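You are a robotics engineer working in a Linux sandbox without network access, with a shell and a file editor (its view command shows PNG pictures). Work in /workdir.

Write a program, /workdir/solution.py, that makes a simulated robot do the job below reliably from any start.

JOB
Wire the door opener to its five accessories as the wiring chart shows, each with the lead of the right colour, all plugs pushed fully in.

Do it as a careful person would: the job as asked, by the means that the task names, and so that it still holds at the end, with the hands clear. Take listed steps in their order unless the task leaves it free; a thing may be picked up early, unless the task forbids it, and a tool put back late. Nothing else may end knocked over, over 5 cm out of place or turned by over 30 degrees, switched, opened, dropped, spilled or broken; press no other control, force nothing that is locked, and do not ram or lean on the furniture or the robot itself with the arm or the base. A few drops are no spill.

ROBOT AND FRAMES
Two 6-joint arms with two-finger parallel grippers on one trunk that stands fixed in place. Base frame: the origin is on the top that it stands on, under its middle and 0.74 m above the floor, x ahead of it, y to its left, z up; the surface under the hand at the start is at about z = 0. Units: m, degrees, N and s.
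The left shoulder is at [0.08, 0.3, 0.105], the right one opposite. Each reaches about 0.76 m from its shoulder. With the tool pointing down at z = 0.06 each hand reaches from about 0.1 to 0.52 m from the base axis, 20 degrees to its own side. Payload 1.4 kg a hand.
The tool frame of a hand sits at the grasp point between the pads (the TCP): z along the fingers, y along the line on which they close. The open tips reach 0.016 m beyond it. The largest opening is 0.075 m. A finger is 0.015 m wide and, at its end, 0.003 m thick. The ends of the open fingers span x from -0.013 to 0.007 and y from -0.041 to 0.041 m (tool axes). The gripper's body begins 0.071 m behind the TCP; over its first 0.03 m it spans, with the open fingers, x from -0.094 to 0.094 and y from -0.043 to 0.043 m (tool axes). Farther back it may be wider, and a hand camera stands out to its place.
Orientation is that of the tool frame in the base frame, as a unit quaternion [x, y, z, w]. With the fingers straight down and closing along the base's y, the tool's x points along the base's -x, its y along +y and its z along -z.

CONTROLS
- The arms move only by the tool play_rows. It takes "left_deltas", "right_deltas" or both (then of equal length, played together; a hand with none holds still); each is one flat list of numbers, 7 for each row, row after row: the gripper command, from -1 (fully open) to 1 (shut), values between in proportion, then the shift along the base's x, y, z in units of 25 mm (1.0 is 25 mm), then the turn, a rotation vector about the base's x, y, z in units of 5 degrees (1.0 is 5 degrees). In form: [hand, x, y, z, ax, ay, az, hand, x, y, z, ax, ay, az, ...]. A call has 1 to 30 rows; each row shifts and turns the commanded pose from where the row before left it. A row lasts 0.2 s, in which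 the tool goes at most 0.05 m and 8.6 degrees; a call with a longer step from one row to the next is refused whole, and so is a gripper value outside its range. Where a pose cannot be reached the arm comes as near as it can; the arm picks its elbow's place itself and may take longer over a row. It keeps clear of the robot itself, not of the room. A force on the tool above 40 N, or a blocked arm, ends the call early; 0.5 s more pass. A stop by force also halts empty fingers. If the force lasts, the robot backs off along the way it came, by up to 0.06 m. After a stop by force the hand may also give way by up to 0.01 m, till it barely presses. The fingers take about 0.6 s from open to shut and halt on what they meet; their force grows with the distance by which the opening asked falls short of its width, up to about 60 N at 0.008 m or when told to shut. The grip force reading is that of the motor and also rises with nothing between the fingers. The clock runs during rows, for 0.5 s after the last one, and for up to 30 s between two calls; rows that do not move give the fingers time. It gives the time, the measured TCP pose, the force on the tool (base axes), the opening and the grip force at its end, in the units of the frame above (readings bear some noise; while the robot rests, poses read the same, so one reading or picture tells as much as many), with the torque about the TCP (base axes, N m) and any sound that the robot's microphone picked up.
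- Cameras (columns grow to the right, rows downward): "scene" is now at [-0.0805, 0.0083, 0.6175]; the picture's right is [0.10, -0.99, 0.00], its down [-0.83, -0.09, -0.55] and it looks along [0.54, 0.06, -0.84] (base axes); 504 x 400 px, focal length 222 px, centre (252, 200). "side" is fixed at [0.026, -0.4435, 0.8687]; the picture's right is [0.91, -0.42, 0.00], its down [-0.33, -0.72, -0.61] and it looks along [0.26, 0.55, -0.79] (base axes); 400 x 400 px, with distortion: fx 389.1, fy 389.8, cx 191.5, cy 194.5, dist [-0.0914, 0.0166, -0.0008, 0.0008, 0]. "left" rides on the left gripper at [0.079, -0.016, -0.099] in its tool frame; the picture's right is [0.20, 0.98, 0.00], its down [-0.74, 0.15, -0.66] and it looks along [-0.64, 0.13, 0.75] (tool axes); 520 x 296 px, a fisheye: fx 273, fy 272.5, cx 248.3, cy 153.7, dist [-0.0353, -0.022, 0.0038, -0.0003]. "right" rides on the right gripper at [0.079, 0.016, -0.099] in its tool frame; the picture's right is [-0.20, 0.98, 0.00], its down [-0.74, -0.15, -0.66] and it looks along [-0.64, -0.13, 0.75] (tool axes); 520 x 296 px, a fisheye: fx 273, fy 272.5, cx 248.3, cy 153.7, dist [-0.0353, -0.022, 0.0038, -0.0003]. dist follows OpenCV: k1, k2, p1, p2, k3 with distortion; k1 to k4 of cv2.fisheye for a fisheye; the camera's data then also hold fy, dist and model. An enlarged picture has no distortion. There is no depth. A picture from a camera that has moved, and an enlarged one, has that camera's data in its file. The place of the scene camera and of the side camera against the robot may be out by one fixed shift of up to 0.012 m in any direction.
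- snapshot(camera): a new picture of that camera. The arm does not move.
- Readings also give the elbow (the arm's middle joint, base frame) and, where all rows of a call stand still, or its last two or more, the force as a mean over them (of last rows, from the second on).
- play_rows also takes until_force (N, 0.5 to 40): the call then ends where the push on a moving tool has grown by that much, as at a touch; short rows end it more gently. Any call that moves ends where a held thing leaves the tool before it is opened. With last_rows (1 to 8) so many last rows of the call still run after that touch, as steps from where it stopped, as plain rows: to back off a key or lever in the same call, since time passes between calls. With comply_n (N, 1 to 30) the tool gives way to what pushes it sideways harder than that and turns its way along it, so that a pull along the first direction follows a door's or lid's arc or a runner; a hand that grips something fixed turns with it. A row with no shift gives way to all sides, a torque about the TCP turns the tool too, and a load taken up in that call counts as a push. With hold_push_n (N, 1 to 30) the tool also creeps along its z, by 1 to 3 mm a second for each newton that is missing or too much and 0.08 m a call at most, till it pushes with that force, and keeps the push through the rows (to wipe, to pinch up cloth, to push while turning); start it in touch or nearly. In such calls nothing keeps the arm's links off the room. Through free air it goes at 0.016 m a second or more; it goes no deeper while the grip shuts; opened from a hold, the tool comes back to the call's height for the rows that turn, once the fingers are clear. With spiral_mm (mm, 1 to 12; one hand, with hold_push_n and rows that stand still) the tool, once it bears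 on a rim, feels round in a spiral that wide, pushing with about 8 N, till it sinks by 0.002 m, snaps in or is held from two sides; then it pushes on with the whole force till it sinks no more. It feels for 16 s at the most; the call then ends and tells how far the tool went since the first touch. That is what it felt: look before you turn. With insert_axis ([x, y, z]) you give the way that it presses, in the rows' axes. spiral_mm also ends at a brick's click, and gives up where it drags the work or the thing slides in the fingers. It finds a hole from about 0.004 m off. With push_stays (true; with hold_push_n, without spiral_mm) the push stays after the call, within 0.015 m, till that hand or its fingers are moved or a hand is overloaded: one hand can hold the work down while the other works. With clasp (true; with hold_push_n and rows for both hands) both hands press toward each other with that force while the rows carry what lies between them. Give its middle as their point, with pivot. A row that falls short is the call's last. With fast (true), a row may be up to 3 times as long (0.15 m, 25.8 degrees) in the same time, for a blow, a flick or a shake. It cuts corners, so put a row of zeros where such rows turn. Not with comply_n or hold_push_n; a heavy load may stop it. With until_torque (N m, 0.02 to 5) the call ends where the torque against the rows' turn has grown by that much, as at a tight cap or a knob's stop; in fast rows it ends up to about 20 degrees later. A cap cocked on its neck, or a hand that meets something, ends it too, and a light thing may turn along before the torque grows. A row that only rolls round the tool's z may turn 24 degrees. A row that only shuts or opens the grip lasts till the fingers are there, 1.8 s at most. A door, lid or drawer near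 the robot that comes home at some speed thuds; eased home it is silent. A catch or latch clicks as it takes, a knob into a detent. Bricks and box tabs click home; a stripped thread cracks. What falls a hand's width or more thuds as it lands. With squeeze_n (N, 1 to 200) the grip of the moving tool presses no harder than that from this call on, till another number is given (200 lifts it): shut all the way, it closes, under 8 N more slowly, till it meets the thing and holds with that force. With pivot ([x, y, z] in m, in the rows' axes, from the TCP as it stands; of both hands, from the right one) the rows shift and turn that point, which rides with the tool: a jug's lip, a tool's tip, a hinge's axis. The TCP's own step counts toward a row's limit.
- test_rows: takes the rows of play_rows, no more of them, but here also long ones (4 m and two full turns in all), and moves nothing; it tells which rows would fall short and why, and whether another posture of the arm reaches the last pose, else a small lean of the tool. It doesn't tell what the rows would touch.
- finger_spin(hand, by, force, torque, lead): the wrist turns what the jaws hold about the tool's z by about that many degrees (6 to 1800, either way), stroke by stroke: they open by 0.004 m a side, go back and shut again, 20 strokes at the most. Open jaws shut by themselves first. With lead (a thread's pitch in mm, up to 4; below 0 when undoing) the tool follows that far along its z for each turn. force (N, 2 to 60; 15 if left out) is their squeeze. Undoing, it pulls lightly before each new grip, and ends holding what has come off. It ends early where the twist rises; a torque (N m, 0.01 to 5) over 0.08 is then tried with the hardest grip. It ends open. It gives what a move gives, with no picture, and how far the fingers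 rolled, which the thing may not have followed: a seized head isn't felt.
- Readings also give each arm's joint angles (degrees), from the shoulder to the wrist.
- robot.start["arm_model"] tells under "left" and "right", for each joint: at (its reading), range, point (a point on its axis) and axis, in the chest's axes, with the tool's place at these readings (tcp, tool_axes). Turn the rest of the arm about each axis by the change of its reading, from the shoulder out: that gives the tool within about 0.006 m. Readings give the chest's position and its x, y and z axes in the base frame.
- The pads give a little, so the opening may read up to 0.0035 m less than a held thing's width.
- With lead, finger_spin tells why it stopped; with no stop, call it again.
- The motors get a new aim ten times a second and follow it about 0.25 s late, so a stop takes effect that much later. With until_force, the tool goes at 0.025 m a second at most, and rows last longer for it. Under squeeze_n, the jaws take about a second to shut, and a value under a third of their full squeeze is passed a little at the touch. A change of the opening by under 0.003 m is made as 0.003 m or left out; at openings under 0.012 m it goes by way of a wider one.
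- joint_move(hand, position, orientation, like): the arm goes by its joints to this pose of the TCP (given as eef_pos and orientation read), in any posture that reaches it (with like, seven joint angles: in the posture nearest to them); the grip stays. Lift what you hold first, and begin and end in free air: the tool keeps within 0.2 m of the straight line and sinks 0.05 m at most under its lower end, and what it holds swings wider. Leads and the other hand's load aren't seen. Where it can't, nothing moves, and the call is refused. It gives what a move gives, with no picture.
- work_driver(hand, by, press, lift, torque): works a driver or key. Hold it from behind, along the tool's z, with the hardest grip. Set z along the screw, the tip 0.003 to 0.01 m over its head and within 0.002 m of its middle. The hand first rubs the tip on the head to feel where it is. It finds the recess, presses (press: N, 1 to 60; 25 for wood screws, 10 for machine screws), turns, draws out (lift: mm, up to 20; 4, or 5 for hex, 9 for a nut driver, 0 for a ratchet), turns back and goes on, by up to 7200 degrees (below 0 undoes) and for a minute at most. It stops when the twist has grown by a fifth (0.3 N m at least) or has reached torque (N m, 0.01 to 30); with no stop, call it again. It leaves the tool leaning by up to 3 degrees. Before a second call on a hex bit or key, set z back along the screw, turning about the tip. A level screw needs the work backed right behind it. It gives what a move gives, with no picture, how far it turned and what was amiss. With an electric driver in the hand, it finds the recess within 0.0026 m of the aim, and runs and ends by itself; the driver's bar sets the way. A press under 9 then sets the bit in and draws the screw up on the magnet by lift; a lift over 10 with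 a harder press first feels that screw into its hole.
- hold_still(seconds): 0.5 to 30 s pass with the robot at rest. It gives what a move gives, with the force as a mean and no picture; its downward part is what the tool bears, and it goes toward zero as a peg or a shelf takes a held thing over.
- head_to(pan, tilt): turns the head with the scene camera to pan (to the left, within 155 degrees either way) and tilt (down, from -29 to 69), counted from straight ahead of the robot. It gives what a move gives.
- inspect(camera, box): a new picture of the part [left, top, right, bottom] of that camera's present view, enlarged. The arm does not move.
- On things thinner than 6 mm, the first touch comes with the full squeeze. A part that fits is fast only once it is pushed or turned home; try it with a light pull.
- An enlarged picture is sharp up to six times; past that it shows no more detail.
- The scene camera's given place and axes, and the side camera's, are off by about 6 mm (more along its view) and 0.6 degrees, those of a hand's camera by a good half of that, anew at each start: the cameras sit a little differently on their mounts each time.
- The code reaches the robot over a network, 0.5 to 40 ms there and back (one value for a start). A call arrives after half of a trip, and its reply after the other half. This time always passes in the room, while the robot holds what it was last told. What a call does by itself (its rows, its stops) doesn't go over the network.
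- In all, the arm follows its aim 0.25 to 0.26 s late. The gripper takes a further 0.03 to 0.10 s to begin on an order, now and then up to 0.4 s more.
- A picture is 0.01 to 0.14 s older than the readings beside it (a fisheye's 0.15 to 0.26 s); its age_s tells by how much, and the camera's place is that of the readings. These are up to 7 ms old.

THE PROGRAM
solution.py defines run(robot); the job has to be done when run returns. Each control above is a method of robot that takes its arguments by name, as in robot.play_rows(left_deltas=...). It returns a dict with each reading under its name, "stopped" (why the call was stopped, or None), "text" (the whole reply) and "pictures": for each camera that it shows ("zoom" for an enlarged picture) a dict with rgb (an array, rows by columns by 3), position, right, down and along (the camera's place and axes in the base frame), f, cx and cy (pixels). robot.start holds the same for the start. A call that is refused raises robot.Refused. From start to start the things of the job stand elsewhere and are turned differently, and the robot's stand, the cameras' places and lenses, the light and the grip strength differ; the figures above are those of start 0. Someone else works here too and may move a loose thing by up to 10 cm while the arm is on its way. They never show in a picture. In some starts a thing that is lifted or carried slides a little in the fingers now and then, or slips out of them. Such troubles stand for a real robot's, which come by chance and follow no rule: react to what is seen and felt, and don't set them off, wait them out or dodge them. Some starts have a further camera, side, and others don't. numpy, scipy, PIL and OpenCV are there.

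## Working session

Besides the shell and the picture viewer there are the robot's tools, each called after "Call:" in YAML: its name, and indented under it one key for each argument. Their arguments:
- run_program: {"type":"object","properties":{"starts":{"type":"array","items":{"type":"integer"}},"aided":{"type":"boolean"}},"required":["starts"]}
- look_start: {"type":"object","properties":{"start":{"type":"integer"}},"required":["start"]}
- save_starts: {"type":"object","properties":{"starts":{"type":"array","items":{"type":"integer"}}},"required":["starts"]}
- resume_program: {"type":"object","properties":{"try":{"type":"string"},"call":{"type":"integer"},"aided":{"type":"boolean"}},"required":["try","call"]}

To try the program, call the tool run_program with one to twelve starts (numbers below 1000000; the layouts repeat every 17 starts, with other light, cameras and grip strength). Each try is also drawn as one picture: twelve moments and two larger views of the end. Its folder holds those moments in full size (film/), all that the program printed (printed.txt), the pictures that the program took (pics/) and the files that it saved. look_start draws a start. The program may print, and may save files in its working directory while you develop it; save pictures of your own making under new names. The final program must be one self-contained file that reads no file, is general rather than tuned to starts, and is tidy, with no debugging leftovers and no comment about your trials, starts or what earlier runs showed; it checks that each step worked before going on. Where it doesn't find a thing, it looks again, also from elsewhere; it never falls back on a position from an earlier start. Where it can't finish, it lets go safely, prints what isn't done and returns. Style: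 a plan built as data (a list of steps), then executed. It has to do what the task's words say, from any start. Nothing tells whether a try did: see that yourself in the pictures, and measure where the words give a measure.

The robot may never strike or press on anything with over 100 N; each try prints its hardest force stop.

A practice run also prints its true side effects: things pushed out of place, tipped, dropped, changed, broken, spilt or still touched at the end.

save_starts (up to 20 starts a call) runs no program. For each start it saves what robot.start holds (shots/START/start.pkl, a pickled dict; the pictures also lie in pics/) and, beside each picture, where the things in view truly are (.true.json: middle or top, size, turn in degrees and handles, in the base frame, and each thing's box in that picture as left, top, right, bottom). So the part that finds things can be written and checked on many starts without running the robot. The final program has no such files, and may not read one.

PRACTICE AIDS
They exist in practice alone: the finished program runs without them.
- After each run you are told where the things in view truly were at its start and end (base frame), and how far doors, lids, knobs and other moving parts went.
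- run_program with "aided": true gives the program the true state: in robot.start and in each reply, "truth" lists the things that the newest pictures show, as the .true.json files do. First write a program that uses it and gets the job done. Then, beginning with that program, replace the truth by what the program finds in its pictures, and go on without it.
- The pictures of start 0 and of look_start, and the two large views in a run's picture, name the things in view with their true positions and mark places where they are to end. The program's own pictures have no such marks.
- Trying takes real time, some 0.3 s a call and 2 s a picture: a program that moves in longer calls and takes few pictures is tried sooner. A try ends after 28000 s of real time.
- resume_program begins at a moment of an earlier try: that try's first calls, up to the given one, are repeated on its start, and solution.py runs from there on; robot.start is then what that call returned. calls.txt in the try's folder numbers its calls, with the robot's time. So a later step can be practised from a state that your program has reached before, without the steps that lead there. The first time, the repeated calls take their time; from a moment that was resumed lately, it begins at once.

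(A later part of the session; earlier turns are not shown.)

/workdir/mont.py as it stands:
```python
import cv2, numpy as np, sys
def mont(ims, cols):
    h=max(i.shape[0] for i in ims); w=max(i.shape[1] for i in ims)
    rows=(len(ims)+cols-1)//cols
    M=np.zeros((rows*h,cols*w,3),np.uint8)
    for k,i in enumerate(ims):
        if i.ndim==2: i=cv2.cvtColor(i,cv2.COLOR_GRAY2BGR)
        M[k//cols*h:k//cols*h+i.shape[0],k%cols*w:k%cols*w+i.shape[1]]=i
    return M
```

View /workdir/v/a.png

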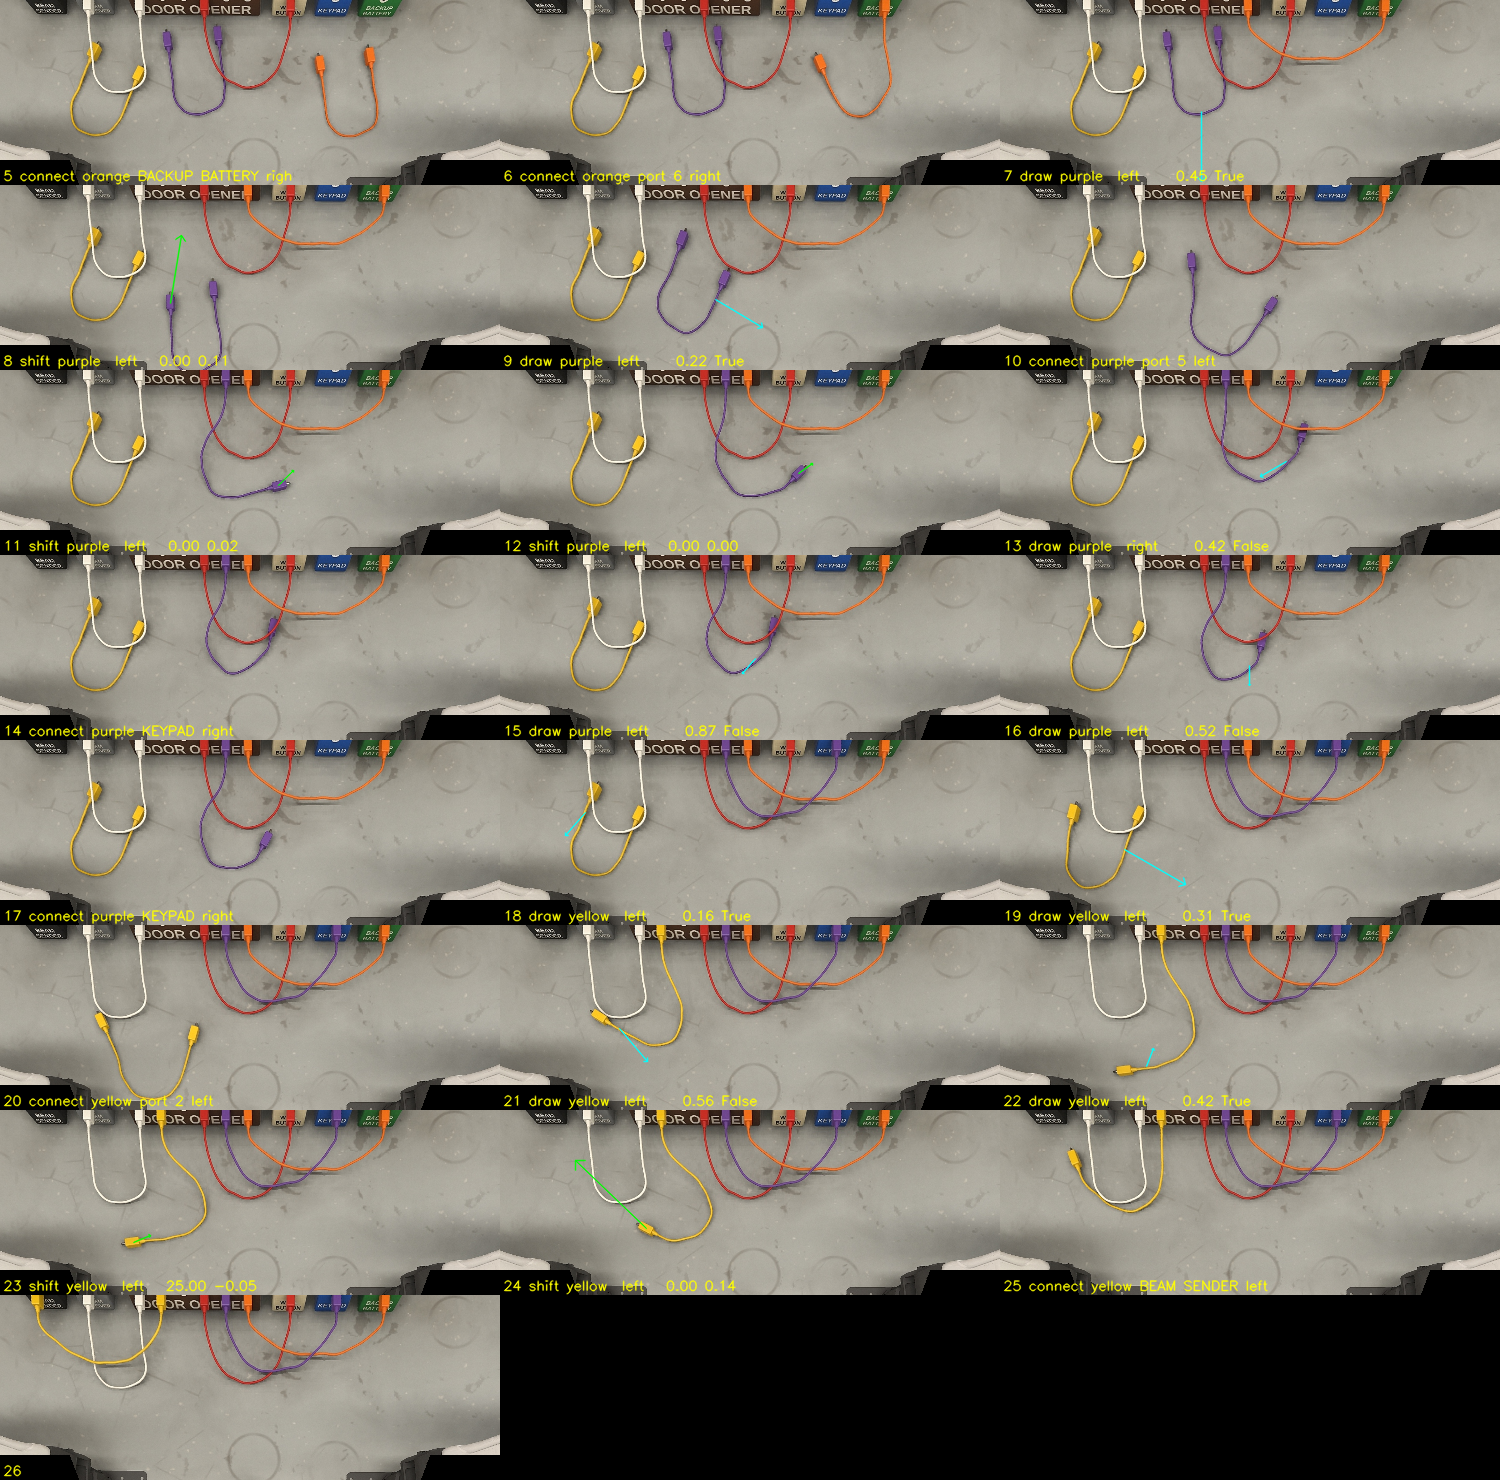

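Call:
run_program:
  starts: [51,45,47,66,65,39]

```text
start 51: the program ran to its end; ended at 927 s after 1373 calls; force stops 0; side effects: none; picture: runs/029_start51/film.png
truly, at the start (base frame, m): yellow lead middle [0.161, 0.079, 0.003]; yellow plug middle [0.261, 0.04, 0.008], turned -83.0 degrees; yellow plug middle [0.25, 0.139, 0.008], turned -83.0 degrees; white lead middle [0.222, 0.265, 0.003]; white plug middle [0.319, 0.217, 0.008], turned -89.0 degrees; white plug middle [0.316, 0.317, 0.008], turned -89.0 degrees; red lead middle [0.215, -0.102, 0.003]; red plug middle [0.321, -0.087, 0.008], turned -110.0 degrees; red plug middle [0.287, -0.181, 0.008], turned -110.0 degrees; purple lead middle [0.254, 0.071, 0.003]; purple plug middle [0.336, 0.142, 0.008], turned -77.0 degrees; purple plug middle [0.358, 0.044, 0.008], turned -77.0 degrees; orange lead middle [0.275, -0.207, 0.003]; orange plug middle [0.373, -0.163, 0.008], turned -94.0 degrees; orange plug middle [0.366, -0.263, 0.008], turned -94.0 degrees; wiring chart middle [0.66, 0.119, 0.168], turned -85.0 degrees
truly, at the end (base frame, m): yellow lead middle [0.326, 0.225, 0.029]; yellow plug middle [0.401, 0.11, 0.045], turned -91.0 degrees; yellow plug middle [0.401, 0.34, 0.045], turned -90.0 degrees; white lead middle [0.307, 0.197, 0.025]; white plug middle [0.4, 0.15, 0.044], turned -90.0 degrees; white plug middle [0.4, 0.245, 0.044], turned -90.0 degrees; red lead middle [0.316, -0.06, 0.019]; red plug middle [0.4, 0.029, 0.044], turned -89.0 degrees; red plug middle [0.401, -0.13, 0.045], turned -90.0 degrees; purple lead middle [0.319, -0.11, 0.031]; purple plug middle [0.401, -0.01, 0.045], turned -90.0 degrees; purple plug middle [0.401, -0.215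, 0.045], turned -90.0 degrees; orange lead middle [0.334, -0.177, 0.035]; orange plug middle [0.4, -0.05, 0.046], turned -89.0 degrees; orange plug middle [0.4, -0.304, 0.045], turned -92.0 degrees

start 45: the program ran to its end; ended at 952 s after 1098 calls; force stops 0; side effects: none; picture: runs/029_start45/film.png
truly, at the start (base frame, m): yellow lead middle [0.175, 0.165, 0.004]; yellow plug middle [0.251, 0.088, 0.008], turned -107.0 degrees; yellow plug middle [0.281, 0.184, 0.008], turned -109.0 degrees; white lead middle [0.263, 0.198, 0.003]; white plug middle [0.37, 0.183, 0.008], turned -70.0 degrees; white plug middle [0.336, 0.277, 0.008], turned -70.0 degrees; red lead middle [0.241, -0.106, 0.003]; red plug middle [0.349, -0.095, 0.008], turned -112.0 degrees; red plug middle [0.311, -0.188, 0.008], turned -112.0 degrees; purple lead middle [0.217, 0.01, 0.003]; purple plug middle [0.318, 0.049, 0.008], turned -96.0 degrees; purple plug middle [0.306, -0.05, 0.008], turned -96.0 degrees; orange lead middle [0.214, -0.331, 0.003]; orange plug middle [0.315, -0.294, 0.008], turned -98.0 degrees; orange plug middle [0.302, -0.393, 0.008], turned -98.0 degrees; wiring chart middle [0.645, -0.006, 0.168], turned -96.0 degrees
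truly, at the end (base frame, m): yellow lead middle [0.303, 0.134, 0.033]; yellow plug middle [0.4, 0.06, 0.045], turned -90.0 degrees; yellow plug middle [0.372, 0.212, 0.019], turned -110.0 degrees; white lead middle [0.323, 0.19, 0.039]; white plug middle [0.4, 0.101, 0.045], turned -93.0 degrees; white plug middle [0.4, 0.196, 0.045], turned -93.0 degrees; red lead middle [0.313, -0.1, 0.025]; red plug middle [0.401, -0.02, 0.045], turned -90.0 degrees; red plug middle [0.4, -0.18, 0.045], turned -91.0 degrees; purple lead middle [0.319, -0.163, 0.031]; purple plug middle [0.401, -0.06, 0.045], turned -90.0 degrees; purple plug middle [0.4, -0.265, 0.046], turned -90.0 degrees; orange lead middle [0.333, -0.228, 0.037]; orange plug middle [0.401, -0.1, 0.045], turned -89.0 degrees; orange plug middle [0.401, -0.355, 0.045], turned -91.0 degrees
Not done: could not plug in a lead's other end: neither hand gets to the yellow plug or its cable
Not done: the yellow lead is not plugged fully into BEAM SENDER

start 47: the program ran to its end; ended at 924 s after 1122 calls; force stops 1, the hardest at 40 N; side effects: none; picture: runs/029_start47/film.png
truly, at the start (base frame, m): yellow lead middle [0.253, 0.069, 0.003]; yellow plug middle [0.335, 0.0, 0.008], turned -102.0 degrees; yellow plug middle [0.357, 0.098, 0.008], turned -102.0 degrees; white lead middle [0.165, 0.271, 0.003]; white plug middle [0.272, 0.254, 0.008], turned -71.0 degrees; white plug middle [0.239, 0.349, 0.008], turned -71.0 degrees; red lead middle [0.26, -0.168, 0.003]; red plug middle [0.343, -0.099, 0.008], turned -78.0 degrees; red plug middle [0.364, -0.197, 0.008], turned -78.0 degrees; purple lead middle [0.247, 0.001, 0.004]; purple plug middle [0.341, 0.052,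 0.008], turned -89.0 degrees; purple plug middle [0.342, -0.048, 0.008], turned -89.0 degrees; orange lead middle [0.245, -0.322, 0.003]; orange plug middle [0.322, -0.248, 0.008], turned -74.0 degrees; orange plug middle [0.35, -0.344, 0.008], turned -74.0 degrees; wiring chart middle [0.659, 0.078, 0.168], turned -85.0 degrees
truly, at the end (base frame, m): yellow lead middle [0.325, 0.175, 0.029]; yellow plug middle [0.4, 0.06, 0.045], turned -91.0 degrees; yellow plug middle [0.4, 0.29, 0.045], turned -89.0 degrees; white lead middle [0.307, 0.147, 0.026]; white plug middle [0.4, 0.1, 0.044], turned -90.0 degrees; white plug middle [0.401, 0.195, 0.045], turned -90.0 degrees; red lead middle [0.313, -0.099, 0.025]; red plug middle [0.401, -0.02, 0.045], turned -90.0 degrees; red plug middle [0.401, -0.18, 0.045], turned -90.0 degrees; purple lead middle [0.319, -0.163, 0.03]; purple plug middle [0.4, -0.06, 0.044], turned -90.0 degrees; purple plug middle [0.401, -0.265, 0.045], turned -90.0 degrees; orange lead middle [0.334, -0.227, 0.034]; orange plug middle [0.401, -0.1, 0.045], turned -89.0 degrees; orange plug middle [0.401, -0.355, 0.045], turned -91.0 degrees

start 66: the program ran to its end; ended at 863 s after 994 calls; force stops 0; side effects: none; picture: runs/029_start66/film.png
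truly, at the start (base frame, m): yellow lead middle [0.23, 0.301, 0.003]; yellow plug middle [0.293, 0.214, 0.008], turned -117.0 degrees; yellow plug middle [0.338, 0.303, 0.008], turned -116.0 degrees; white lead middle [0.181, 0.378, 0.004]; white plug middle [0.288, 0.361, 0.008], turned -72.0 degrees; white plug middle [0.255, 0.456, 0.008], turned -71.0 degrees; red lead middle [0.231, 0.062, 0.004]; red plug middle [0.333, 0.099, 0.008], turned -97.0 degrees; red plug middle [0.319, 0.0, 0.008], turned -98.0 degrees; purple lead middle [0.271, 0.097, 0.003]; purple plug middle [0.36, 0.158, 0.008], turned -83.0 degrees; purple plug middle [0.371, 0.058, 0.008], turned -83.0 degrees; orange lead middle [0.23, -0.209, 0.003]; orange plug middle [0.315, -0.144, 0.008], turned -80.0 degrees; orange plug middle [0.332, -0.242, 0.008], turned -80.0 degrees; wiring chart middle [0.659, 0.158, 0.168], turned -89.0 degrees
truly, at the end (base frame, m): yellow lead middle [0.325, 0.274, 0.031]; yellow plug middle [0.401, 0.16, 0.045], turned -90.0 degrees; yellow plug middle [0.4, 0.39, 0.044], turned -90.0 degrees; white lead middle [0.309, 0.248, 0.022]; white plug middle [0.401, 0.2, 0.045], turned -90.0 degrees; white plug middle [0.4, 0.295, 0.044], turned -90.0 degrees; red lead middle [0.313, 0.0, 0.023]; red plug middle [0.401, 0.08, 0.045], turned -90.0 degrees; red plug middle [0.4, -0.08, 0.045], turned -91.0 degrees; purple lead middle [0.32, -0.06, 0.03]; purple plug middle [0.4, 0.04, 0.045], turned -90.0 degrees; purple plug middle [0.4, -0.165, 0.046], turned -89.0 degrees; orange lead middle [0.333, -0.128, 0.033]; orange plug middle [0.4, -0.001, 0.045], turned -88.0 degrees; orange plug middle [0.4, -0.255, 0.044], turned -91.0 degrees

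start 65: the program ran to its end; ended at 958 s after 1199 calls; force stops 0; side effects: none; picture: runs/029_start65/film.png
truly, at the start (base frame, m): yellow lead middle [0.254, 0.028, 0.004]; yellow plug middle [0.355, -0.004, 0.008], turned -78.0 degrees; yellow plug middle [0.339, 0.096, 0.008], turned -79.0 degrees; white lead middle [0.214, 0.284, 0.003]; white plug middle [0.322, 0.277, 0.008], turned -66.0 degrees; white plug middle [0.281, 0.368, 0.008], turned -66.0 degrees; red lead middle [0.185, -0.184, 0.003]; red plug middle [0.236, -0.089, 0.008], turned -56.0 degrees; red plug middle [0.292, -0.172, 0.008], turned -56.0 degrees; purple lead middle [0.216, 0.018, 0.003]; purple plug middle [0.316, 0.053, 0.008], turned -99.0 degrees; purple plug middle [0.305, -0.046, 0.008], turned -97.0 degrees; orange lead middle [0.26, -0.242, 0.003]; orange plug middle [0.356, -0.176, 0.008], turned -95.0 degrees; orange plug middle [0.348, -0.276, 0.008], turned -95.0 degrees; wiring chart middle [0.649, 0.028, 0.168], turned -87.0 degrees
truly, at the end (base frame, m): yellow lead middle [0.325, 0.174, 0.03]; yellow plug middle [0.401, 0.06, 0.045], turned -90.0 degrees; yellow plug middle [0.4, 0.29, 0.045], turned -89.0 degrees; white lead middle [0.307, 0.147, 0.028]; white plug middle [0.4, 0.1, 0.046], turned -90.0 degrees; white plug middle [0.4, 0.195, 0.044], turned -90.0 degrees; red lead middle [0.313, -0.101, 0.025]; red plug middle [0.4, -0.02, 0.045], turned -89.0 degrees; red plug middle [0.4, -0.18, 0.045], turned -90.0 degrees; purple lead middle [0.319, -0.162, 0.032]; purple plug middle [0.4, -0.06, 0.045], turned -89.0 degrees; purple plug middle [0.4, -0.265, 0.046], turned -90.0 degrees; orange lead middle [0.334,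 -0.23, 0.036]; orange plug middle [0.401, -0.1, 0.045], turned -90.0 degrees; orange plug middle [0.401, -0.355, 0.045], turned -91.0 degrees

start 39: the program ran to its end; ended at 862 s after 988 calls; force stops 0; side effects: none; picture: runs/029_start39/film.png
truly, at the start (base frame, m): yellow lead middle [0.255, 0.011, 0.003]; yellow plug middle [0.363, -0.001, 0.008], turned -70.0 degrees; yellow plug middle [0.323, 0.097, 0.008], turned -65.0 degrees; white lead middle [0.19, 0.281, 0.003]; white plug middle [0.295, 0.259, 0.008], turned -74.0 degrees; white plug middle [0.267, 0.355, 0.008], turned -74.0 degrees; red lead middle [0.174, -0.084, 0.003]; red plug middle [0.241, 0.0, 0.008], turned -67.0 degrees; red plug middle [0.281, -0.091, 0.008], turned -66.0 degrees; purple lead middle [0.245, 0.008, 0.004]; purple plug middle [0.347, 0.043, 0.008], turned -98.0 degrees; purple plug middle [0.332, -0.049, 0.008], turned -93.0 degrees; orange lead middle [0.185, -0.374, 0.003]; orange plug middle [0.253, -0.29, 0.008], turned -67.0 degrees; orange plug middle [0.292, -0.382, 0.008], turned -67.0 degrees; wiring chart middle [0.654, -0.029, 0.168], turned -86.0 degrees
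truly, at the end (base frame, m): yellow lead middle [0.325, 0.175, 0.029]; yellow plug middle [0.4, 0.061, 0.045], turned -92.0 degrees; yellow plug middle [0.401, 0.29, 0.045], turned -90.0 degrees; white lead middle [0.307, 0.148, 0.026]; white plug middle [0.401, 0.1, 0.045], turned -90.0 degrees; white plug middle [0.4, 0.195, 0.044], turned -90.0 degrees; red lead middle [0.313, -0.1, 0.026]; red plug middle [0.401, -0.02, 0.045], turned -90.0 degrees; red plug middle [0.4, -0.18, 0.045], turned -91.0 degrees; purple lead middle [0.319, -0.163, 0.031]; purple plug middle [0.4, -0.06, 0.045], turned -89.0 degrees; purple plug middle [0.4, -0.265, 0.046], turned -90.0 degrees; orange lead middle [0.334, -0.227, 0.038]; orange plug middle [0.401, -0.1, 0.045], turned -90.0 degrees; orange plug middle [0.401, -0.355, 0.045], turned -91.0 degrees
```

```bash
cd /workdir && python3 ov.py 029; grep -h "stand-off" runs/029*/notes.txt | sed 's/port /p/g; s/BEAM //g; s/BACKUP //; s/WALL //'; cat src/c_vision.py src/d_text.py
```

```text
029_start39 860 R>p4r R>WBr dr:pr(332,-46>268,-42) P>p5r sh:pr(241,-163>337,-225) P>Kr sh:wl(294,266>237,125) dr:yl(249,-59>205,-65) sh:yl(255,51>325,112) Y>p2l Y>BSl sh:wl(264,356>300,325) W>BRl W>p1l m O>BBr O>p6r
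029_start45 950 sh:pr(317,-46>237,-187) R>WBr R>p4r P>p5r sh:pr(247,-198>362,-250) P>Kr Y>p2l Y>BSl dr:wl(351,289>300,271) 
   !!481 the lead is caught | dr:wl(345,287>304,271) dr:wl(382,191>343,171) 
   !!550 the lead is caught | sh:wl(228,274>312,325) W>BRl W>p1l O>BBr m O>p6r Y>BSl 
   !!862 the grip on the yellow plug is not clean | dr:yl(314,211>279,183) 
   !!891 the lead is caught | Y>BSl 
   !!928 the yellow plug slipped out of the fingers | 
   !!947 neither hand gets to the yellow plug or its cable | 
   !!950 neither hand gets to the yellow plug or its cable | 
   !!950 neither hand gets to the yellow plug or its cable | 
   !!950 neither hand gets to the yellow plug or its cable | 
   !!950 neither hand gets to the yellow plug or its cable | 
   !!950 neither hand gets to the yellow plug or its cable | 
   !!950 neither hand gets to the yellow plug or its cable | 
   !!950 neither hand gets to the yellow plug or its cable | 
   !!950 neither hand gets to the yellow plug or its cable |
029_start47 922 sh:pr(338,-39>262,12) R>WBr R>p4r m O>BBr O>p6r sh:pl(257,33>200,-125) P>p5r sh:pr(189,-152>250,-187) P>Kr sh:wl(269,265>287,325) Y>p2l Y>BSl sh:wl(271,339>237,125) sh:wl(243,320>237,225) W>p1l W>BRl FIN
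029_start51 925 sh:wl(326,323>312,375) sh:wl(330,224>275,337) Y>p2l Y>BSl R>WBr R>p4r m O>BBr O>p6r dr:pl(343,144>300,135) sh:pl(366,47>225,-100) 
   !!534 something keeps the hand from the purple plug | sh:pl(366,47>250,-137) P>p5l sh:pr(270,-141>262,-175) P>Kr sh:wl(278,333>262,137) W>p1l W>BRl
029_start65 956 sh:wl(315,268>237,125) Y>p2l Y>BSl sh:wl(260,329>300,312) W>BRl 
   !!220 the left arm could not make its move | sh:wl(300,315>337,325) W>BRl W>p1l m m sh:pr(303,-53>237,-25) R>p4r sh:or(357,-184>300,-225) R>WBr O>BBr m O>p6r dr:pr(265,-63>225,-45) P>p5r sh:pr(223,-169>262,-212) P>Kr
029_start66 861 sh:wl(294,361>350,250) W>BRl W>p1l R>p4l R>WBr O>BBr O>p6r dr:pl(379,54>236,65) sh:pl(245,77>237,-75) P>p5l sh:pl(251,-86>262,-100) sh:pr(252,-116>262,-137) P>Kr dr:yl(343,299>303,317) dr:yl(299,209>221,240) Y>p2l Y>BSl
stand-off RECEIVER 1.80 p1 1.00 SENDER 1.40 p2 1.00 p4 0.80 BUTTON 0.80 p5 1.00 KEYPAD 0.80 p6 0.60 BATTERY 1.00
stand-off RECEIVER 1.80 p1 1.40 p2 1.20 p4 0.80 BUTTON 0.80 p5 1.20 KEYPAD 0.60 p6 0.80 BATTERY 1.00
stand-off RECEIVER 2.00 p1 1.60 p2 1.40 p4 1.00 BUTTON 1.00 p5 1.20 KEYPAD 0.80 p6 0.80 BATTERY 1.20
stand-off RECEIVER 2.00 p1 1.80 p2 1.40 p4 1.00 BUTTON 1.00 p5 1.20 KEYPAD 0.80 p6 0.80 BATTERY 1.20
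stand-off RECEIVER 2.00 p1 1.80 p2 1.40 p4 1.00 BUTTON 1.00 p5 1.20 KEYPAD 0.80 p6 0.80 BATTERY 1.20
stand-off RECEIVER 1.00 p1 1.20 SENDER 1.40 p2 1.20 p4 1.00 BUTTON 1.00 p5 1.80 KEYPAD 0.80 p6 1.00 BATTERY 1.00
stand-off RECEIVER 2.00 p1 2.00 SENDER 1.60 p2 1.20 p4 1.60 BUTTON 1.20 p5 1.20 KEYPAD 0.80 p6 0.80 BATTERY 1.00
stand-off RECEIVER 1.80 p1 0.40 SENDER 1.80 p2 0.60 p4 1.00 BUTTON 1.00 p5 1.40 KEYPAD 0.60 p6 1.20 BATTERY 1.00
stand-off RECEIVER 2.20 p1 1.20 SENDER 2.00 p2 0.80 p4 0.80 BUTTON 1.40 p5 1.40 KEYPAD 0.80 p6 1.40 BATTERY 1.80

# ---------------------------------------------------------------- plugs in pictures

HUES = {"red": 2.0, "orange": 22.0, "yellow": 46.0, "purple": 266.0}
PALEST = {"red": 0.13, "orange": 0.24, "yellow": 0.3, "purple": 0.1}     # saturation in a highlight
SHEEN = 0.00017                                                # of a plug's rim, lost in the table's reflection
HALF_LENGTH, HALF_WIDTH, ROUNDING = 0.0143, 0.0075, 0.0011     # the plug's body
PIN, BOOT = 0.010, 0.0115                                      # lengths before and behind it
BOOT_RADII = (0.0044, 0.0028)
TIP = HALF_LENGTH + PIN
CORNERS = np.array([[x, y, z] for x in (-1, 1) for y in (-1, 1) for z in (-1, 1)]) * (
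    np.array([HALF_LENGTH, HALF_WIDTH, HALF_WIDTH]) - ROUNDING)


def ramp(x, low, high):
    return np.clip((x - low) / (high - low), 0, 1)


def hsv(image, tint):
    """Hue, saturation and value of a picture, with the light's tint taken out."""
    return cv2.split(cv2.cvtColor(np.float32(image / tint), cv2.COLOR_RGB2HSV))


def hue_distance(hue, colour):
    return np.abs((hue - HUES[colour] + 180) % 360 - 180)


def hue_likeness(planes, colour):
    """How much pixels, given as hue, saturation and value, look like a coloured lead."""
    off, saturation = hue_distance(planes[0], colour), planes[1]
    if colour == "purple":
        return np.float32(ramp(off, 28, 18) * ramp(saturation, 0.2, 0.38))
    return np.float32(ramp(off, 12, 8) * ramp(saturation, 0.42, 0.62))


def colour_map(view, colour, tint, scale):
    """How much each pixel looks like a lead of this colour; scale is in pixels a metre."""
    planes = hsv(cv2.GaussianBlur(view.image, (0, 0), 0.7), tint)
    if colour != "white":
        return hue_likeness(planes, colour)
    _, saturation, value = planes
    shrink = max(1.0, scale / 400)
    small = cv2.resize(value, None, fx=1 / shrink, fy=1 / shrink, interpolation=cv2.INTER_AREA)
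    width = int(0.035 * scale / shrink) | 1
    ground = cv2.medianBlur(np.uint8(np.clip(small, 0, 255)), 2 * width + 1)
    ground = cv2.resize(np.float32(ground), value.shape[::-1]) + 1
    return np.float32(ramp(value / ground, 1.06, 1.24) * ramp(saturation, 0.3, 0.2))


def plug_outline(view, centre, axes, count):
    """Points on the plug's outline as this camera sees it, in the plug's frame, with outward normals."""
    eye = axes.T @ (view.position - centre)
    hull = cv2.convexHull(np.float32(view.project(centre + CORNERS @ axes.T)), returnPoints=False).ravel()
    points, normals = [], []
    for a, b in zip(CORNERS[hull], CORNERS[np.roll(hull, -1)]):
        normal = unit(np.cross(a - eye, b - eye))
        normal *= np.sign(normal @ a)
        steps = int(count * np.linalg.norm(b - a) / 0.012) + 1
        for t in (np.arange(steps) + 0.5) / steps:
            points.append(a + (b - a) * t + normal * (ROUNDING - SHEEN))
            normals.append(normal)
    return np.array(points), np.array(normals)


def edge_offsets(view, points, normals, reach, rate):
    """Search across a predicted edge. rate(inner, outer) scores the colours either side of a place.

    Gives the pixels, the image normals, the offsets along them and the edges' strengths."""
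    uv = view.project(points)
    across = unit(view.project(points + normals * 1e-4) - uv)
    along = across[:, ::-1] * [1, -1]
    steps = np.arange(-reach - 4, reach + 4.1, 0.5)
    lines = uv[:, None] + across[:, None] * steps[:, None]
    profile = sum(sample(view.image, lines + along[:, None] * k) for k in (-1.5, 0, 1.5)) / 3
    slope = np.linalg.norm(profile[:, 11:-5] - profile[:, 5:-11], axis=-1)
    steps = steps[8:-8]
    score = slope * rate(profile[:, :-16], profile[:, 16:], lines[:, :-16], lines[:, 16:])
    best = np.argmax(score * np.exp(-0.5 * (steps / (reach + 1)) ** 2), axis=1)
    rows = np.arange(len(uv))
    near = np.exp(-0.5 * ((steps - steps[best][:, None]) / 2.0) ** 2)
    weight = near * np.maximum(slope - 0.5 * slope[rows, best][:, None], 1e-6)
    offsets = (weight * steps).sum(1) / weight.sum(1)
    return uv, across, offsets, score[rows, best] * view.inside(uv, 4)


def robust_step(view, points, motions, across, offsets, weight, width, prior, drift):
    """The mix of these motions that best brings an outline onto its edges, and what is left over."""
    jacobian = ((view.project(points + motions * 1e-5) - view.project(points)) / 1e-5 * across).sum(-1).T
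    residual, sigma = offsets, max(width / 5, 0.7)
    for slack in (3, 3, 1, 1, 1, 1):
        w = weight / (1 + (residual / (sigma * slack)) ** 2) ** 2 / sigma ** 2
        step = np.linalg.solve(jacobian.T @ (jacobian * w[:, None]) + prior, jacobian.T @ (offsets * w) - prior @ drift)
        residual = offsets - jacobian @ step
    return step, residual


def fit_plug(view, centre, axes, rate, spread, reach, hidden=None):
    """Refine a plug's pose on its outline. spread: prior shifts and turns along its own axes.

    Gives the centre, the axes and the share of the outline that was matched."""
    scale, prior, drift = view.pixels_per_m(centre), np.diag(np.array(spread) ** -2.0), np.zeros(6)
    for width in np.geomspace(max(reach * scale, 4), 4, 7):
        local, normals = plug_outline(view, centre, axes, 7)
        points = centre + local @ axes.T
        uv, across, offsets, strength = edge_offsets(view, points, normals @ axes.T, round(width), rate)
        seen = np.ones(len(uv), bool) if hidden is None else ~hidden(points)
        weight = ramp(strength, 4, 16) * seen
        motions = np.concatenate([np.broadcast_to(axes.T[:, None], (3,) + points.shape),
                                  np.cross(axes.T[:, None], points - centre)])
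        step, residual = robust_step(view, points, motions, across, offsets, weight, width, prior, drift)
        centre, axes, drift = centre + axes @ step[:3], axes @ rot(step[3:]), drift + step
    matched = (np.abs(residual) < max(1.5, 0.0003 * scale)) & (weight > 0.3)
    view.marks = getattr(view, "marks", []) + [(uv + across * offsets[:, None], matched, seen)]  #DBG
    return centre, axes, matched.sum() / max(seen.sum(), 1)


def close_up_likeness(view, colour, tint):
    """A colour map for the hand camera, to which a plug may be shaded or pale with highlights."""
    hue, saturation, value = hsv(cv2.GaussianBlur(view.image, (0, 0), 0.7), tint)
    if colour == "white":
        return np.float32(ramp(saturation, 0.45, 0.3) * ramp(value, 40, 60))
    widest = 28 if colour == "purple" else 12 + 14 * ramp(saturation, 0.6, 0.3)
    vivid = ramp(saturation - PALEST[colour], 0, 0.13)
    return np.float32(ramp(hue_distance(hue, colour), widest, 0.66 * widest) * vivid)


def plug_rate(colour, likeness):
    """Scores an edge by whether the plug's colour ends at it, or gives way to a much duller one."""
    def rate(inner, outer, inner_at, outer_at):
        duller = ramp(np.ptp(inner, axis=-1) / (np.ptp(outer, axis=-1) + 1), 1.8, 2.6)
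        ends = 1.0 if colour == "white" else np.maximum(1.02 - sample(likeness, outer_at), duller)
        return sample(likeness, inner_at) * ends
    return rate


def plug_parts(centre, axes):
    """The plug's body, boot and pin as convex solids."""
    turn = np.linspace(0, 2 * np.pi, 8, endpoint=False)
    circle = np.c_[np.zeros(8), np.cos(turn), np.sin(turn)]
    forward = np.array([1.0, 0, 0])
    parts = [CORNERS * 1.08,
             np.r_[circle * BOOT_RADII[0] - forward * HALF_LENGTH,
                   circle * BOOT_RADII[1] - forward * (HALF_LENGTH + BOOT)],
             np.r_[circle * 0.0027 + forward * HALF_LENGTH, circle * 0.0027 + forward * (TIP + 0.003)]]
    return [centre + part @ axes.T for part in parts]


def plug_score(view, likeness, centre, axes, shifts):
    """Best match of a plug of this pose with a colour map over small pixel shifts: (score, shift)."""
    scale = view.pixels_per_m(centre)
    shrink = max(1.0, scale / 1100)
    half = int(0.036 * scale / shrink)
    origin = view.project(centre)
    masks = []
    for part in plug_parts(centre, axes):
        polygon = cv2.convexHull(np.float32(view.project(part)))[:, 0]
        mask = np.zeros((2 * half + 1,) * 2, np.uint8)
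        cv2.fillConvexPoly(mask, np.int32(((polygon - origin) / shrink + half) * 16), 1, shift=4)
        masks.append(mask > 0)
    body, boot, pin = masks[0], masks[1] & ~masks[0], masks[2] & ~masks[0]
    grow = cv2.getStructuringElement(cv2.MORPH_ELLIPSE, (int(0.007 * scale / shrink) | 1,) * 2)
    rim = (cv2.dilate(np.uint8(body | boot), grow) > 0) & ~(body | boot)
    template = np.float32((body + 1.5 * boot - 1.0 * pin) / (body.sum() + 1.5 * boot.sum()) - 0.7 * rim / rim.sum())
    slack = int(shifts * scale / shrink) + 1
    grid = np.stack(np.meshgrid(*[np.arange(-half - slack, half + slack + 1)] * 2), -1)
    at = origin + grid * shrink
    scores = cv2.matchTemplate(sample(likeness, at) * view.inside(at), template, cv2.TM_CCORR)
    _, best, _, place = cv2.minMaxLoc(scores)
    return best, (np.array(place) - slack) * shrink


def find_plugs(view, likeness, scale, accept):
    """Plugs lying on the table: (score, centre, axes), best first. accept(point) limits the search."""
    level = UP * HALF_WIDTH
    depth = cv2.distanceTransform(np.uint8(likeness > 0.45), cv2.DIST_L2, 5)
    depth = cv2.GaussianBlur(depth, (0, 0), 0.0015 * scale)
    found = []
    for _ in range(10):
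        _, thickness, _, place = cv2.minMaxLoc(depth)
        if thickness < 0.003 * scale:
            break
        cv2.circle(depth, place, int(0.014 * scale), 0, -1)
        if view.rays(place)[2] > -0.15:
            continue
        point = view.hit(np.array(place), level)
        if not accept(point) or any(np.linalg.norm(point - f[1]) < 0.014 for f in found):
            continue
        tried = [(plug_score(view, likeness, point, rot(UP * yaw), 0.009), yaw)
                 for yaw in deg(np.arange(-180, 180, 12))]
        (score, shift), yaw = max(tried, key=lambda t: t[0][0])
        point = view.hit(view.project(point) + shift, level)
        if score > 0.45 and accept(point):
            found.append((score, point, rot(UP * yaw)))
    found.sort(key=lambda f: -f[0])
    return [f for i, f in enumerate(found) if all(np.linalg.norm(f[1] - g[1]) > 0.014 for g in found[:i])]


def search_plug(view, centre, axes, likeness, reach, hidden):
    """The plug-shaped outline of the right colour that lies near this pose: (score, centre, axes)."""
    blurred = cv2.GaussianBlur(np.log(view.image + 20), (0, 0), 0.0006 * view.pixels_per_m(centre))
    slopes = np.dstack(np.gradient(blurred, axis=(1, 0))) * 0.001 * view.pixels_per_m(centre)
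    inside = np.array([[x, y, HALF_WIDTH] for x in (-0.01, 0, 0.01) for y in (-0.004, 0.004)])
    steps = np.arange(-reach, reach + 1e-6, 0.0015)
    places = centre + np.array(list(itertools.product(steps, steps, (-0.005, 0, 0.005))))
    best = (0.0, centre, axes)
    for turn in deg(np.arange(-24, 25, 6)):
        turned = rot(UP * turn) @ axes
        local, normals = (part @ turned.T for part in plug_outline(view, centre, turned, 2))
        across = unit(view.project(centre + local + normals * 1e-4) - view.project(centre + local))
        slope = sample(slopes, view.project(places[:, None] + local))
        normal = np.linalg.norm(slope[..., :3] * across[:, :1] + slope[..., 3:] * across[:, 1:], axis=-1)
        edges = ramp(normal, 0.01, 0.09) * (normal / (np.linalg.norm(slope, axis=-1) + 1e-6)) ** 4
        seen = ~hidden(places[:, None] + local)
        coloured = sample(likeness, view.project(places[:, None] + inside @ turned.T)).mean(1)
        scores = (edges * seen).mean(1) / np.maximum(seen.mean(1), 0.85) * ramp(coloured, 0, 0.7)
        if scores.max() > best[0]:
            best = (scores.max(), places[scores.argmax()], turned)
    return best


# ---------------------------------------------------------------- sockets and fingers in pictures

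RING_RADIUS, HOLE_RADIUS = 0.00807, 0.0033


def find_rings(view, origin, axes, across, up, hidden=None, pixel=0.0007):
    """Socket rings on the plane through origin (axes: into it, leftward, up): (score, point), best first."""
    flat, points = flatten(view, origin, axes, across, up, pixel)
    flat, uv = flat.mean(2), view.project(points)
    shown = np.float32(view.inside(uv) if hidden is None else view.inside(uv) & ~hidden(points))
    best = np.zeros_like(flat)
    for scale in (0.86, 1.0, 1.16):
        half = int(RING_RADIUS * scale / pixel)
        radius = np.hypot(*np.mgrid[-half:half + 1, -half:half + 1]) * pixel / scale
        disc = np.float32(radius < 0.007) / (radius < 0.007).sum()
        pattern = np.float32(ramp(radius, 0.0028, 0.0044))
        share = cv2.filter2D(shown, -1, disc)
        f, ff, p, pp, fp = (cv2.filter2D(shown * image, -1, disc * kernel) / (share + 1e-6) for image, kernel in
                            ((flat, 1), (flat ** 2, 1), (1, pattern), (1, pattern ** 2), (flat, pattern)))
        match = (fp - f * p) / ((np.sqrt(np.abs(ff - f * f)) + 2) * (np.sqrt(np.abs(pp - p * p)) + 0.002))
        best = np.maximum(best, match * (share > 0.45))
    peaks = (best > 0.78) & (best == cv2.dilate(best, np.ones((15, 15))))
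    return sorted(zip(best[peaks], points[peaks]), key=lambda f: -f[0])


def fit_ring(view, centre, axes, spread, reach, hidden=None):
    """Refine a socket on its ring's rim. spread: prior shift across and along the line of sight, and tilt.

    Gives the centre, the axes and the share of the rim that was matched."""
    turn = np.linspace(0, 2 * np.pi, 72, endpoint=False)
    circle = np.c_[np.zeros(72), np.cos(turn), np.sin(turn)]
    sight = unit(centre - view.position)
    prior = np.eye(5) / spread[2] ** 2
    prior[:3, :3] = (np.eye(3) - np.outer(sight, sight)) / spread[0] ** 2 + np.outer(sight, sight) / spread[1] ** 2
    scale, drift = view.pixels_per_m(centre), np.zeros(5)

    def rate(inner, outer, *_):
        return ramp(inner.min(-1) / (outer.min(-1) + 1), 1.0, 1.15)

    for width in np.geomspace(max(reach * scale, 4), 4, 5):
        normals = circle @ axes.T
        points = centre + normals * RING_RADIUS
        uv, across, offsets, strength = edge_offsets(view, points, normals, round(width), rate)
        seen = np.ones(len(uv), bool) if hidden is None else ~hidden(points)
        weight = ramp(strength, 3, 12) * seen
        motions = np.concatenate([np.broadcast_to(np.eye(3)[:, None], (3,) + points.shape),
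                                  np.cross(axes.T[1:, None], points - centre)])
        step, residual = robust_step(view, points, motions, across, offsets, weight, width, prior, drift)
        centre, axes, drift = centre + step[:3], axes @ rot([0, *step[3:]]), drift + step
    matched = (np.abs(residual) < max(1.5, 0.0003 * scale)) & (weight > 0.1)
    view.marks = getattr(view, "marks", []) + [(uv + across * offsets[:, None], matched, seen)]  #DBG
    return centre, axes, matched.mean()


def find_fingertips(view, expected, direction):
    """The point midway between the two fingertips, which stand dark against the table, or None."""
    value = cv2.GaussianBlur(view.image.max(2), (0, 0), 1.0)
    dark = value < (np.percentile(value, 10) + np.percentile(value, 60)) / 2
    _, labels = cv2.connectedComponents(cv2.morphologyEx(np.uint8(dark), cv2.MORPH_OPEN, np.ones((3, 3))))
    pixels, rays = np.argwhere(labels)[:, ::-1], []
    for tip in expected:
        root = pixels[np.argmin(np.linalg.norm(pixels - view.project(tip - 0.03 * direction), axis=1))]
        finger = np.argwhere(labels == labels[root[1], root[0]])[:, ::-1]
        along = finger @ unit(view.project(tip) - view.project(tip - 0.01 * direction))
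        rays.append(view.rays(finger[along > along.max() - 0.0006 * view.pixels_per_m(tip)].mean(0)))
    ends = np.linalg.lstsq(np.c_[-rays[0], rays[1]], expected[1] - expected[0], rcond=None)[0][:, None] * rays
    middle = view.position + ends.mean(0)
    skew = np.linalg.norm(ends[1] - ends[0] - expected[1] + expected[0])
    return middle if skew < 0.0012 and np.linalg.norm(middle - expected.mean(0)) < 0.016 else None


# ---------------------------------------------------------------- lettering

ACCESSORIES = ["BEAM SENDER", "BEAM RECEIVER", "WALL BUTTON", "KEYPAD", "BACKUP BATTERY"]
LETTER_WIDTHS = {"I": 28, "L": 61, "T": 61, "E": 67, "P": 67, "S": 67, "V": 67, "Y": 67, "O": 78, "M": 83, "W": 94}


@functools.lru_cache(None)
def lettering(word):
    """A word in bold capitals, 72 pixels high, with a margin."""
    cells = []
    for letter in word:
        glyph = np.zeros((140, 140), np.uint8)
        cv2.putText(glyph, letter, (15, 110), cv2.FONT_HERSHEY_SIMPLEX, 3.0, 255, 13)
        x, y, w, h = cv2.boundingRect(glyph)
        glyph = cv2.resize(glyph[y:y + h, x:x + w], (LETTER_WIDTHS.get(letter, 72) - 10, 72))
        cells.append(np.pad(glyph, ((0, 0), (5, 5))))
    return np.float32(np.pad(np.hstack(cells), 16))


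def name_scores(ink, heights):
    """How well each accessory's name shows in a picture of ink, with capitals of about these pixel heights."""
    ink = cv2.GaussianBlur(np.float32(ink), (0, 0), 0.7)

    def score(word):
        best = 0.0
        for height in np.geomspace(*heights, 10):
            for stretch in np.geomspace(0.75, 1.2, 8):
                pattern = cv2.resize(lettering(word), None, fx=stretch * height / 72, fy=height / 72,
                                     interpolation=cv2.INTER_AREA)
                if pattern.shape[0] <= ink.shape[0] and pattern.shape[1] <= ink.shape[1]:
                    pattern = cv2.GaussianBlur(pattern, (0, 0), 1.2)
                    best = max(best, cv2.matchTemplate(ink, pattern, cv2.TM_CCOEFF_NORMED).max())
        return best

    scores = {word: score(word) for word in set(" ".join(ACCESSORIES).split())}
    return np.array([np.average([scores[w] for w in name.split()], weights=[len(w) ** 2 for w in name.split()])
                     for name in ACCESSORIES])


def label_scores(view, socket, axes):
    """Name scores of the label under a socket."""
    grey = flatten(view, socket, axes, (-0.04, 0.04), (-0.046, -0.008), 0.0005)[0].mean(2)
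    light_face = np.median(grey[:16, 50:-50]) > np.mean(grey[16:-12, 50:-50])
    return name_scores(-grey if light_face else grey, (11, 22))


def evenly_spaced(points, count, pitches):
    """The best run of `count` points in a line with equal gaps, as indices, or None."""
    best, least = None, 0.15
    for a, b in itertools.combinations(range(len(points)), 2):
        pitch = np.linalg.norm(points[b] - points[a]) / (count - 1)
        if pitches[0] < pitch < pitches[1]:
            off = np.linalg.norm(np.linspace(points[a], points[b], count)[:, None] - points, axis=2)
            if off.min(1).max() / pitch < least:
                best, least = list(off.argmin(1)), off.min(1).max() / pitch
    return best


# ---------------------------------------------------------------- the chart

CHART_AXES = rot([0, deg(27), 0])       # a card that leans back, behind the devices
CHART_FOOT = np.array([0.57, 0.0, 0.0])
PORTS = 6


def chart_numbers(view):
    """Where the chart's port numbers are, from the top down, or None."""
    pixel = 0.002
    flat, points = flatten(view, CHART_FOOT, CHART_AXES, (-0.55, 0.55), (-0.1, 0.45), pixel)
    grey = flat.mean(2)
    paper = cv2.morphologyEx(grey, cv2.MORPH_CLOSE, np.ones((31, 31)))
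    dark = cv2.morphologyEx(np.uint8(grey < 0.66 * paper), cv2.MORPH_CLOSE, np.ones((1, 13)))
    _, _, boxes, middles = cv2.connectedComponentsWithStats(cv2.morphologyEx(dark, cv2.MORPH_OPEN, np.ones((11, 11))))
    found = np.array([points[round(v), round(u)] for (u, v), box in zip(middles, boxes) if max(box[2:4]) < 30])
    run = evenly_spaced(found, PORTS, (0.032, 0.058))
    if run is None or abs(unit(found[run[-1]] - found[run[0]]) @ CHART_AXES[:, 2]) < 0.9:
        return None
    return np.linspace(*sorted(found[[run[0], run[-1]]], key=lambda p: -p[2]), PORTS)


def read_chart(view, numbers, tint):
    """The chart's rows as (port number, lead colour, accessory), or None if they can't be read."""
    pitch = np.linalg.norm(numbers[1] - numbers[0])

    def row(number, skew, across, up):
        axes = CHART_AXES @ rot([skew, 0, 0])
        return flatten(view, number, axes, pitch * np.array(across), pitch * np.array(up), pitch / 48)[0]

    def sharpness(skew):
        return sum(np.diff(row(n, skew, (-8, -1), (-0.5, 0.5)).mean((1, 2))).var() for n in numbers)

    skew = max(deg(np.arange(-20, 20, 0.5)), key=sharpness)
    colours = ["white"] + list(HUES)
    names, bars = [], []
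    for number in numbers:
        names.append(name_scores(-row(number, skew, (-9.8, -4.5), (-0.55, 0.55)).mean(2), (12, 26)))
        bar = hsv(row(number, skew, (-4.2, -1), (-0.4, 0.3)), tint)
        bars.append([0.08] + [hue_likeness(bar, colour).mean() for colour in HUES])
    rows, accessories = linear_sum_assignment(names, maximize=True)
    _, leads = linear_sum_assignment(np.array(bars)[rows], maximize=True)
    view.debug = np.array(names), np.array(bars), skew  #DBG
    if np.array(names)[rows, accessories].min() < 0.65 or np.array(bars)[rows, leads].min() < 0.06:
        return None
    return [(r + 1, colours[c], ACCESSORIES[a]) for r, c, a in zip(rows, leads, accessories)]
```

```bash
cd /workdir && python3 sc.py 029_start45 6 30; grep -n "^order\|^scan\|^-- \|^TROUBLE" runs/029_start45/notes.txt | cut -c1-230 | sed -n '1,4p;30,75p'
```

```text
20
22:scan y/w [] | white [350.6 288.8] 24 [383.7 191.9] 24 | yellow [292.7 191.4] -24 [262.6  94.4] -12 | red [361.3 -91.6] -24 [ 323.3 -185.6] -24 | purple [329.6  55.0] -12 [317.8 -46.3] -12 | orange [ 328.1 -294.0] -12 [ 314.2 -3
24:order red purple yellow white orange
26:-- shift purple [317.8 -46.3   7.5] right [30.0  0.0] [ 237.5 -187.5    7.5] -25.00 0.00
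64:scan y/w [] | white [350.6 288.8] 24 [383.7 191.9] 24 | yellow [292.7 191.4] -24 [262.8  94.4] -12 | red [361.3 -91.6] -24 [ 323.3 -185.6] -24 | purple [308.9  19.8] 24 [ 241.7 -196.7] -36 | orange [ 328.1 -294.0] -12 [ 314.2 -
481:-- draw white [351.7 289.9   7.5] left [-12.0   0.0] [300.8 271.1   7.5] [-85.0   0.0   0.0] [269.9 275.8   7.5] 0.20 True
489:TROUBLE 481 the lead is caught
500:scan y/w p/r ['KEYPAD', 'WALL BUTTON', 'port 2', 'port 4', 'port 5'] | white [345.4 287.5] 24 [383.7 191.9] 24 | yellow | red | purple | orange [ 328.1 -294.0] -12 [ 314.2 -394.8] -12
501:-- ends BEAM RECEIVER 0.03 True False port 1 0.00 True False
502:-- draw white [345.4 287.5   7.5] left [15.0  0.0] [304.3 271.1   7.5] [-103.4  -37.6    0.0] [242.5 248.8   7.5] 0.17 True
521:scan y/w p/r ['KEYPAD', 'WALL BUTTON', 'port 2', 'port 4', 'port 5'] | white [229.4 272.6] 59 [382.6 191.8] 24 | yellow | red | purple | orange [ 328.1 -294.0] -12 [ 314.2 -394.8] -12
522:-- ends BEAM RECEIVER 0.03 False False port 1 0.03 True False
523:-- draw white [382.6 191.8   7.5] left [15.0  0.0] [343.3 171.4   7.5] [-140.0    0.0    0.0] [247.5 173.0   7.5] 0.34 True
535:TROUBLE 550 the lead is caught
543:scan y/w p/r ['KEYPAD', 'WALL BUTTON', 'port 2', 'port 4', 'port 5'] | white [228.0 274.8] 36 [282.2 179.8] 36 | yellow [261.8 250.3] 59 | red | purple | orange [ 328.1 -294.0] -12 [ 314.2 -394.8] -12
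544:-- ends BEAM RECEIVER 0.02 False False port 1 0.03 False False
550:-- shift white [228.0 274.8   7.5] left [15.0  0.0] [312.5 325.0   7.5] 25.00 0.03
583:scan y/w p/r ['KEYPAD', 'WALL BUTTON', 'port 2', 'port 4', 'port 5'] | white [311.2 325.2] 24 [300.0 173.6] 0 | yellow [266.2 255.3] 59 | red | purple | orange [ 328.1 -294.0] -12 [ 314.2 -394.8] -12
584:-- ends BEAM RECEIVER 0.01 False False port 1 0.02 False False
585:-- connect white BEAM RECEIVER left
643:scan y/w w/y p/r ['BEAM RECEIVER', 'KEYPAD', 'WALL BUTTON', 'port 2', 'port 4', 'port 5'] | white [310.1 140.6] -12 | yellow [270.6 254.3] 72 | red | purple | orange [ 328.1 -294.0] -12 [ 314.2 -394.8] -12
646:-- ends port 1 0 False False
647:-- connect white port 1 left
702:scan y/w p/r ['BEAM RECEIVER', 'KEYPAD', 'WALL BUTTON', 'port 1', 'port 2', 'port 4', 'port 5'] | white | yellow [292.8 199.0] 36 | red | purple | orange [ 328.1 -294.0] -12 [ 314.2 -394.8] -12
704:order orange
707:-- ends port 6 0.10 False False BACKUP BATTERY 0.00 False False
708:-- connect orange BACKUP BATTERY right
787:scan y/w p/r ['BACKUP BATTERY', 'BEAM RECEIVER', 'KEYPAD', 'WALL BUTTON', 'port 1', 'port 2', 'port 4', 'port 5'] | white | yellow [292.8 199.0] 36 | red | purple | orange [ 331.3 -292.9] 0
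790:-- ends port 6 0 False False
791:-- connect orange port 6 right
852:scan y/w p/r o/r o/p ['BACKUP BATTERY', 'BEAM RECEIVER', 'KEYPAD', 'WALL BUTTON', 'port 1', 'port 2', 'port 4', 'port 5', 'port 6'] | white | yellow [292.7 199.0] 36 | red | purple | orange
865:order yellow
870:-- ends BEAM SENDER 0 False False
871:-- connect yellow BEAM SENDER left
891:TROUBLE 862 the grip on the yellow plug is not clean
899:scan y/w w/y p/r o/r o/p ['BACKUP BATTERY', 'BEAM RECEIVER', 'KEYPAD', 'WALL BUTTON', 'port 1', 'port 2', 'port 4', 'port 5', 'port 6'] | white | yellow [314.0 211.3] 36 | red | purple | orange
900:-- ends BEAM SENDER 0 True False
901:-- draw yellow [314.0 211.3   7.5] left [15.0  0.0] [279.3 183.9   7.5] [-84.3 -70.7   0.0] [229.0 141.5   7.5] 0.81 False
909:TROUBLE 891 the lead is caught
917:scan y/w p/r o/r o/p ['BACKUP BATTERY', 'BEAM RECEIVER', 'KEYPAD', 'WALL BUTTON', 'port 1', 'port 2', 'port 4', 'port 5', 'port 6'] | white | yellow [290.7 168.8] 24 | red | purple | orange
918:-- ends BEAM SENDER 0 False False
919:-- connect yellow BEAM SENDER left
949:TROUBLE 928 the yellow plug slipped out of the fingers
959:scan y/w w/y p/r o/r o/p ['BACKUP BATTERY', 'BEAM RECEIVER', 'KEYPAD', 'WALL BUTTON', 'port 1', 'port 2', 'port 4', 'port 5', 'port 6'] | white | yellow | red | purple | orange
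968:scan y/w w/y p/r o/r o/p ['BACKUP BATTERY', 'BEAM RECEIVER', 'KEYPAD', 'WALL BUTTON', 'port 1', 'port 2', 'port 4', 'port 5', 'port 6'] | white | yellow | red | purple | orange
975:scan y/w w/y p/r o/r o/p ['BACKUP BATTERY', 'BEAM RECEIVER', 'KEYPAD', 'WALL BUTTON', 'port 1', 'port 2', 'port 4', 'port 5', 'port 6'] | white | yellow [392.1 227.8] 96 | red | purple | orange
976:-- ends BEAM SENDER 0 False False
977:TROUBLE 947 neither hand gets to the yellow plug or its cable
990:order yellow
995:-- ends BEAM SENDER 0 False False
996:TROUBLE 950 neither hand gets to the yellow plug or its cable
```

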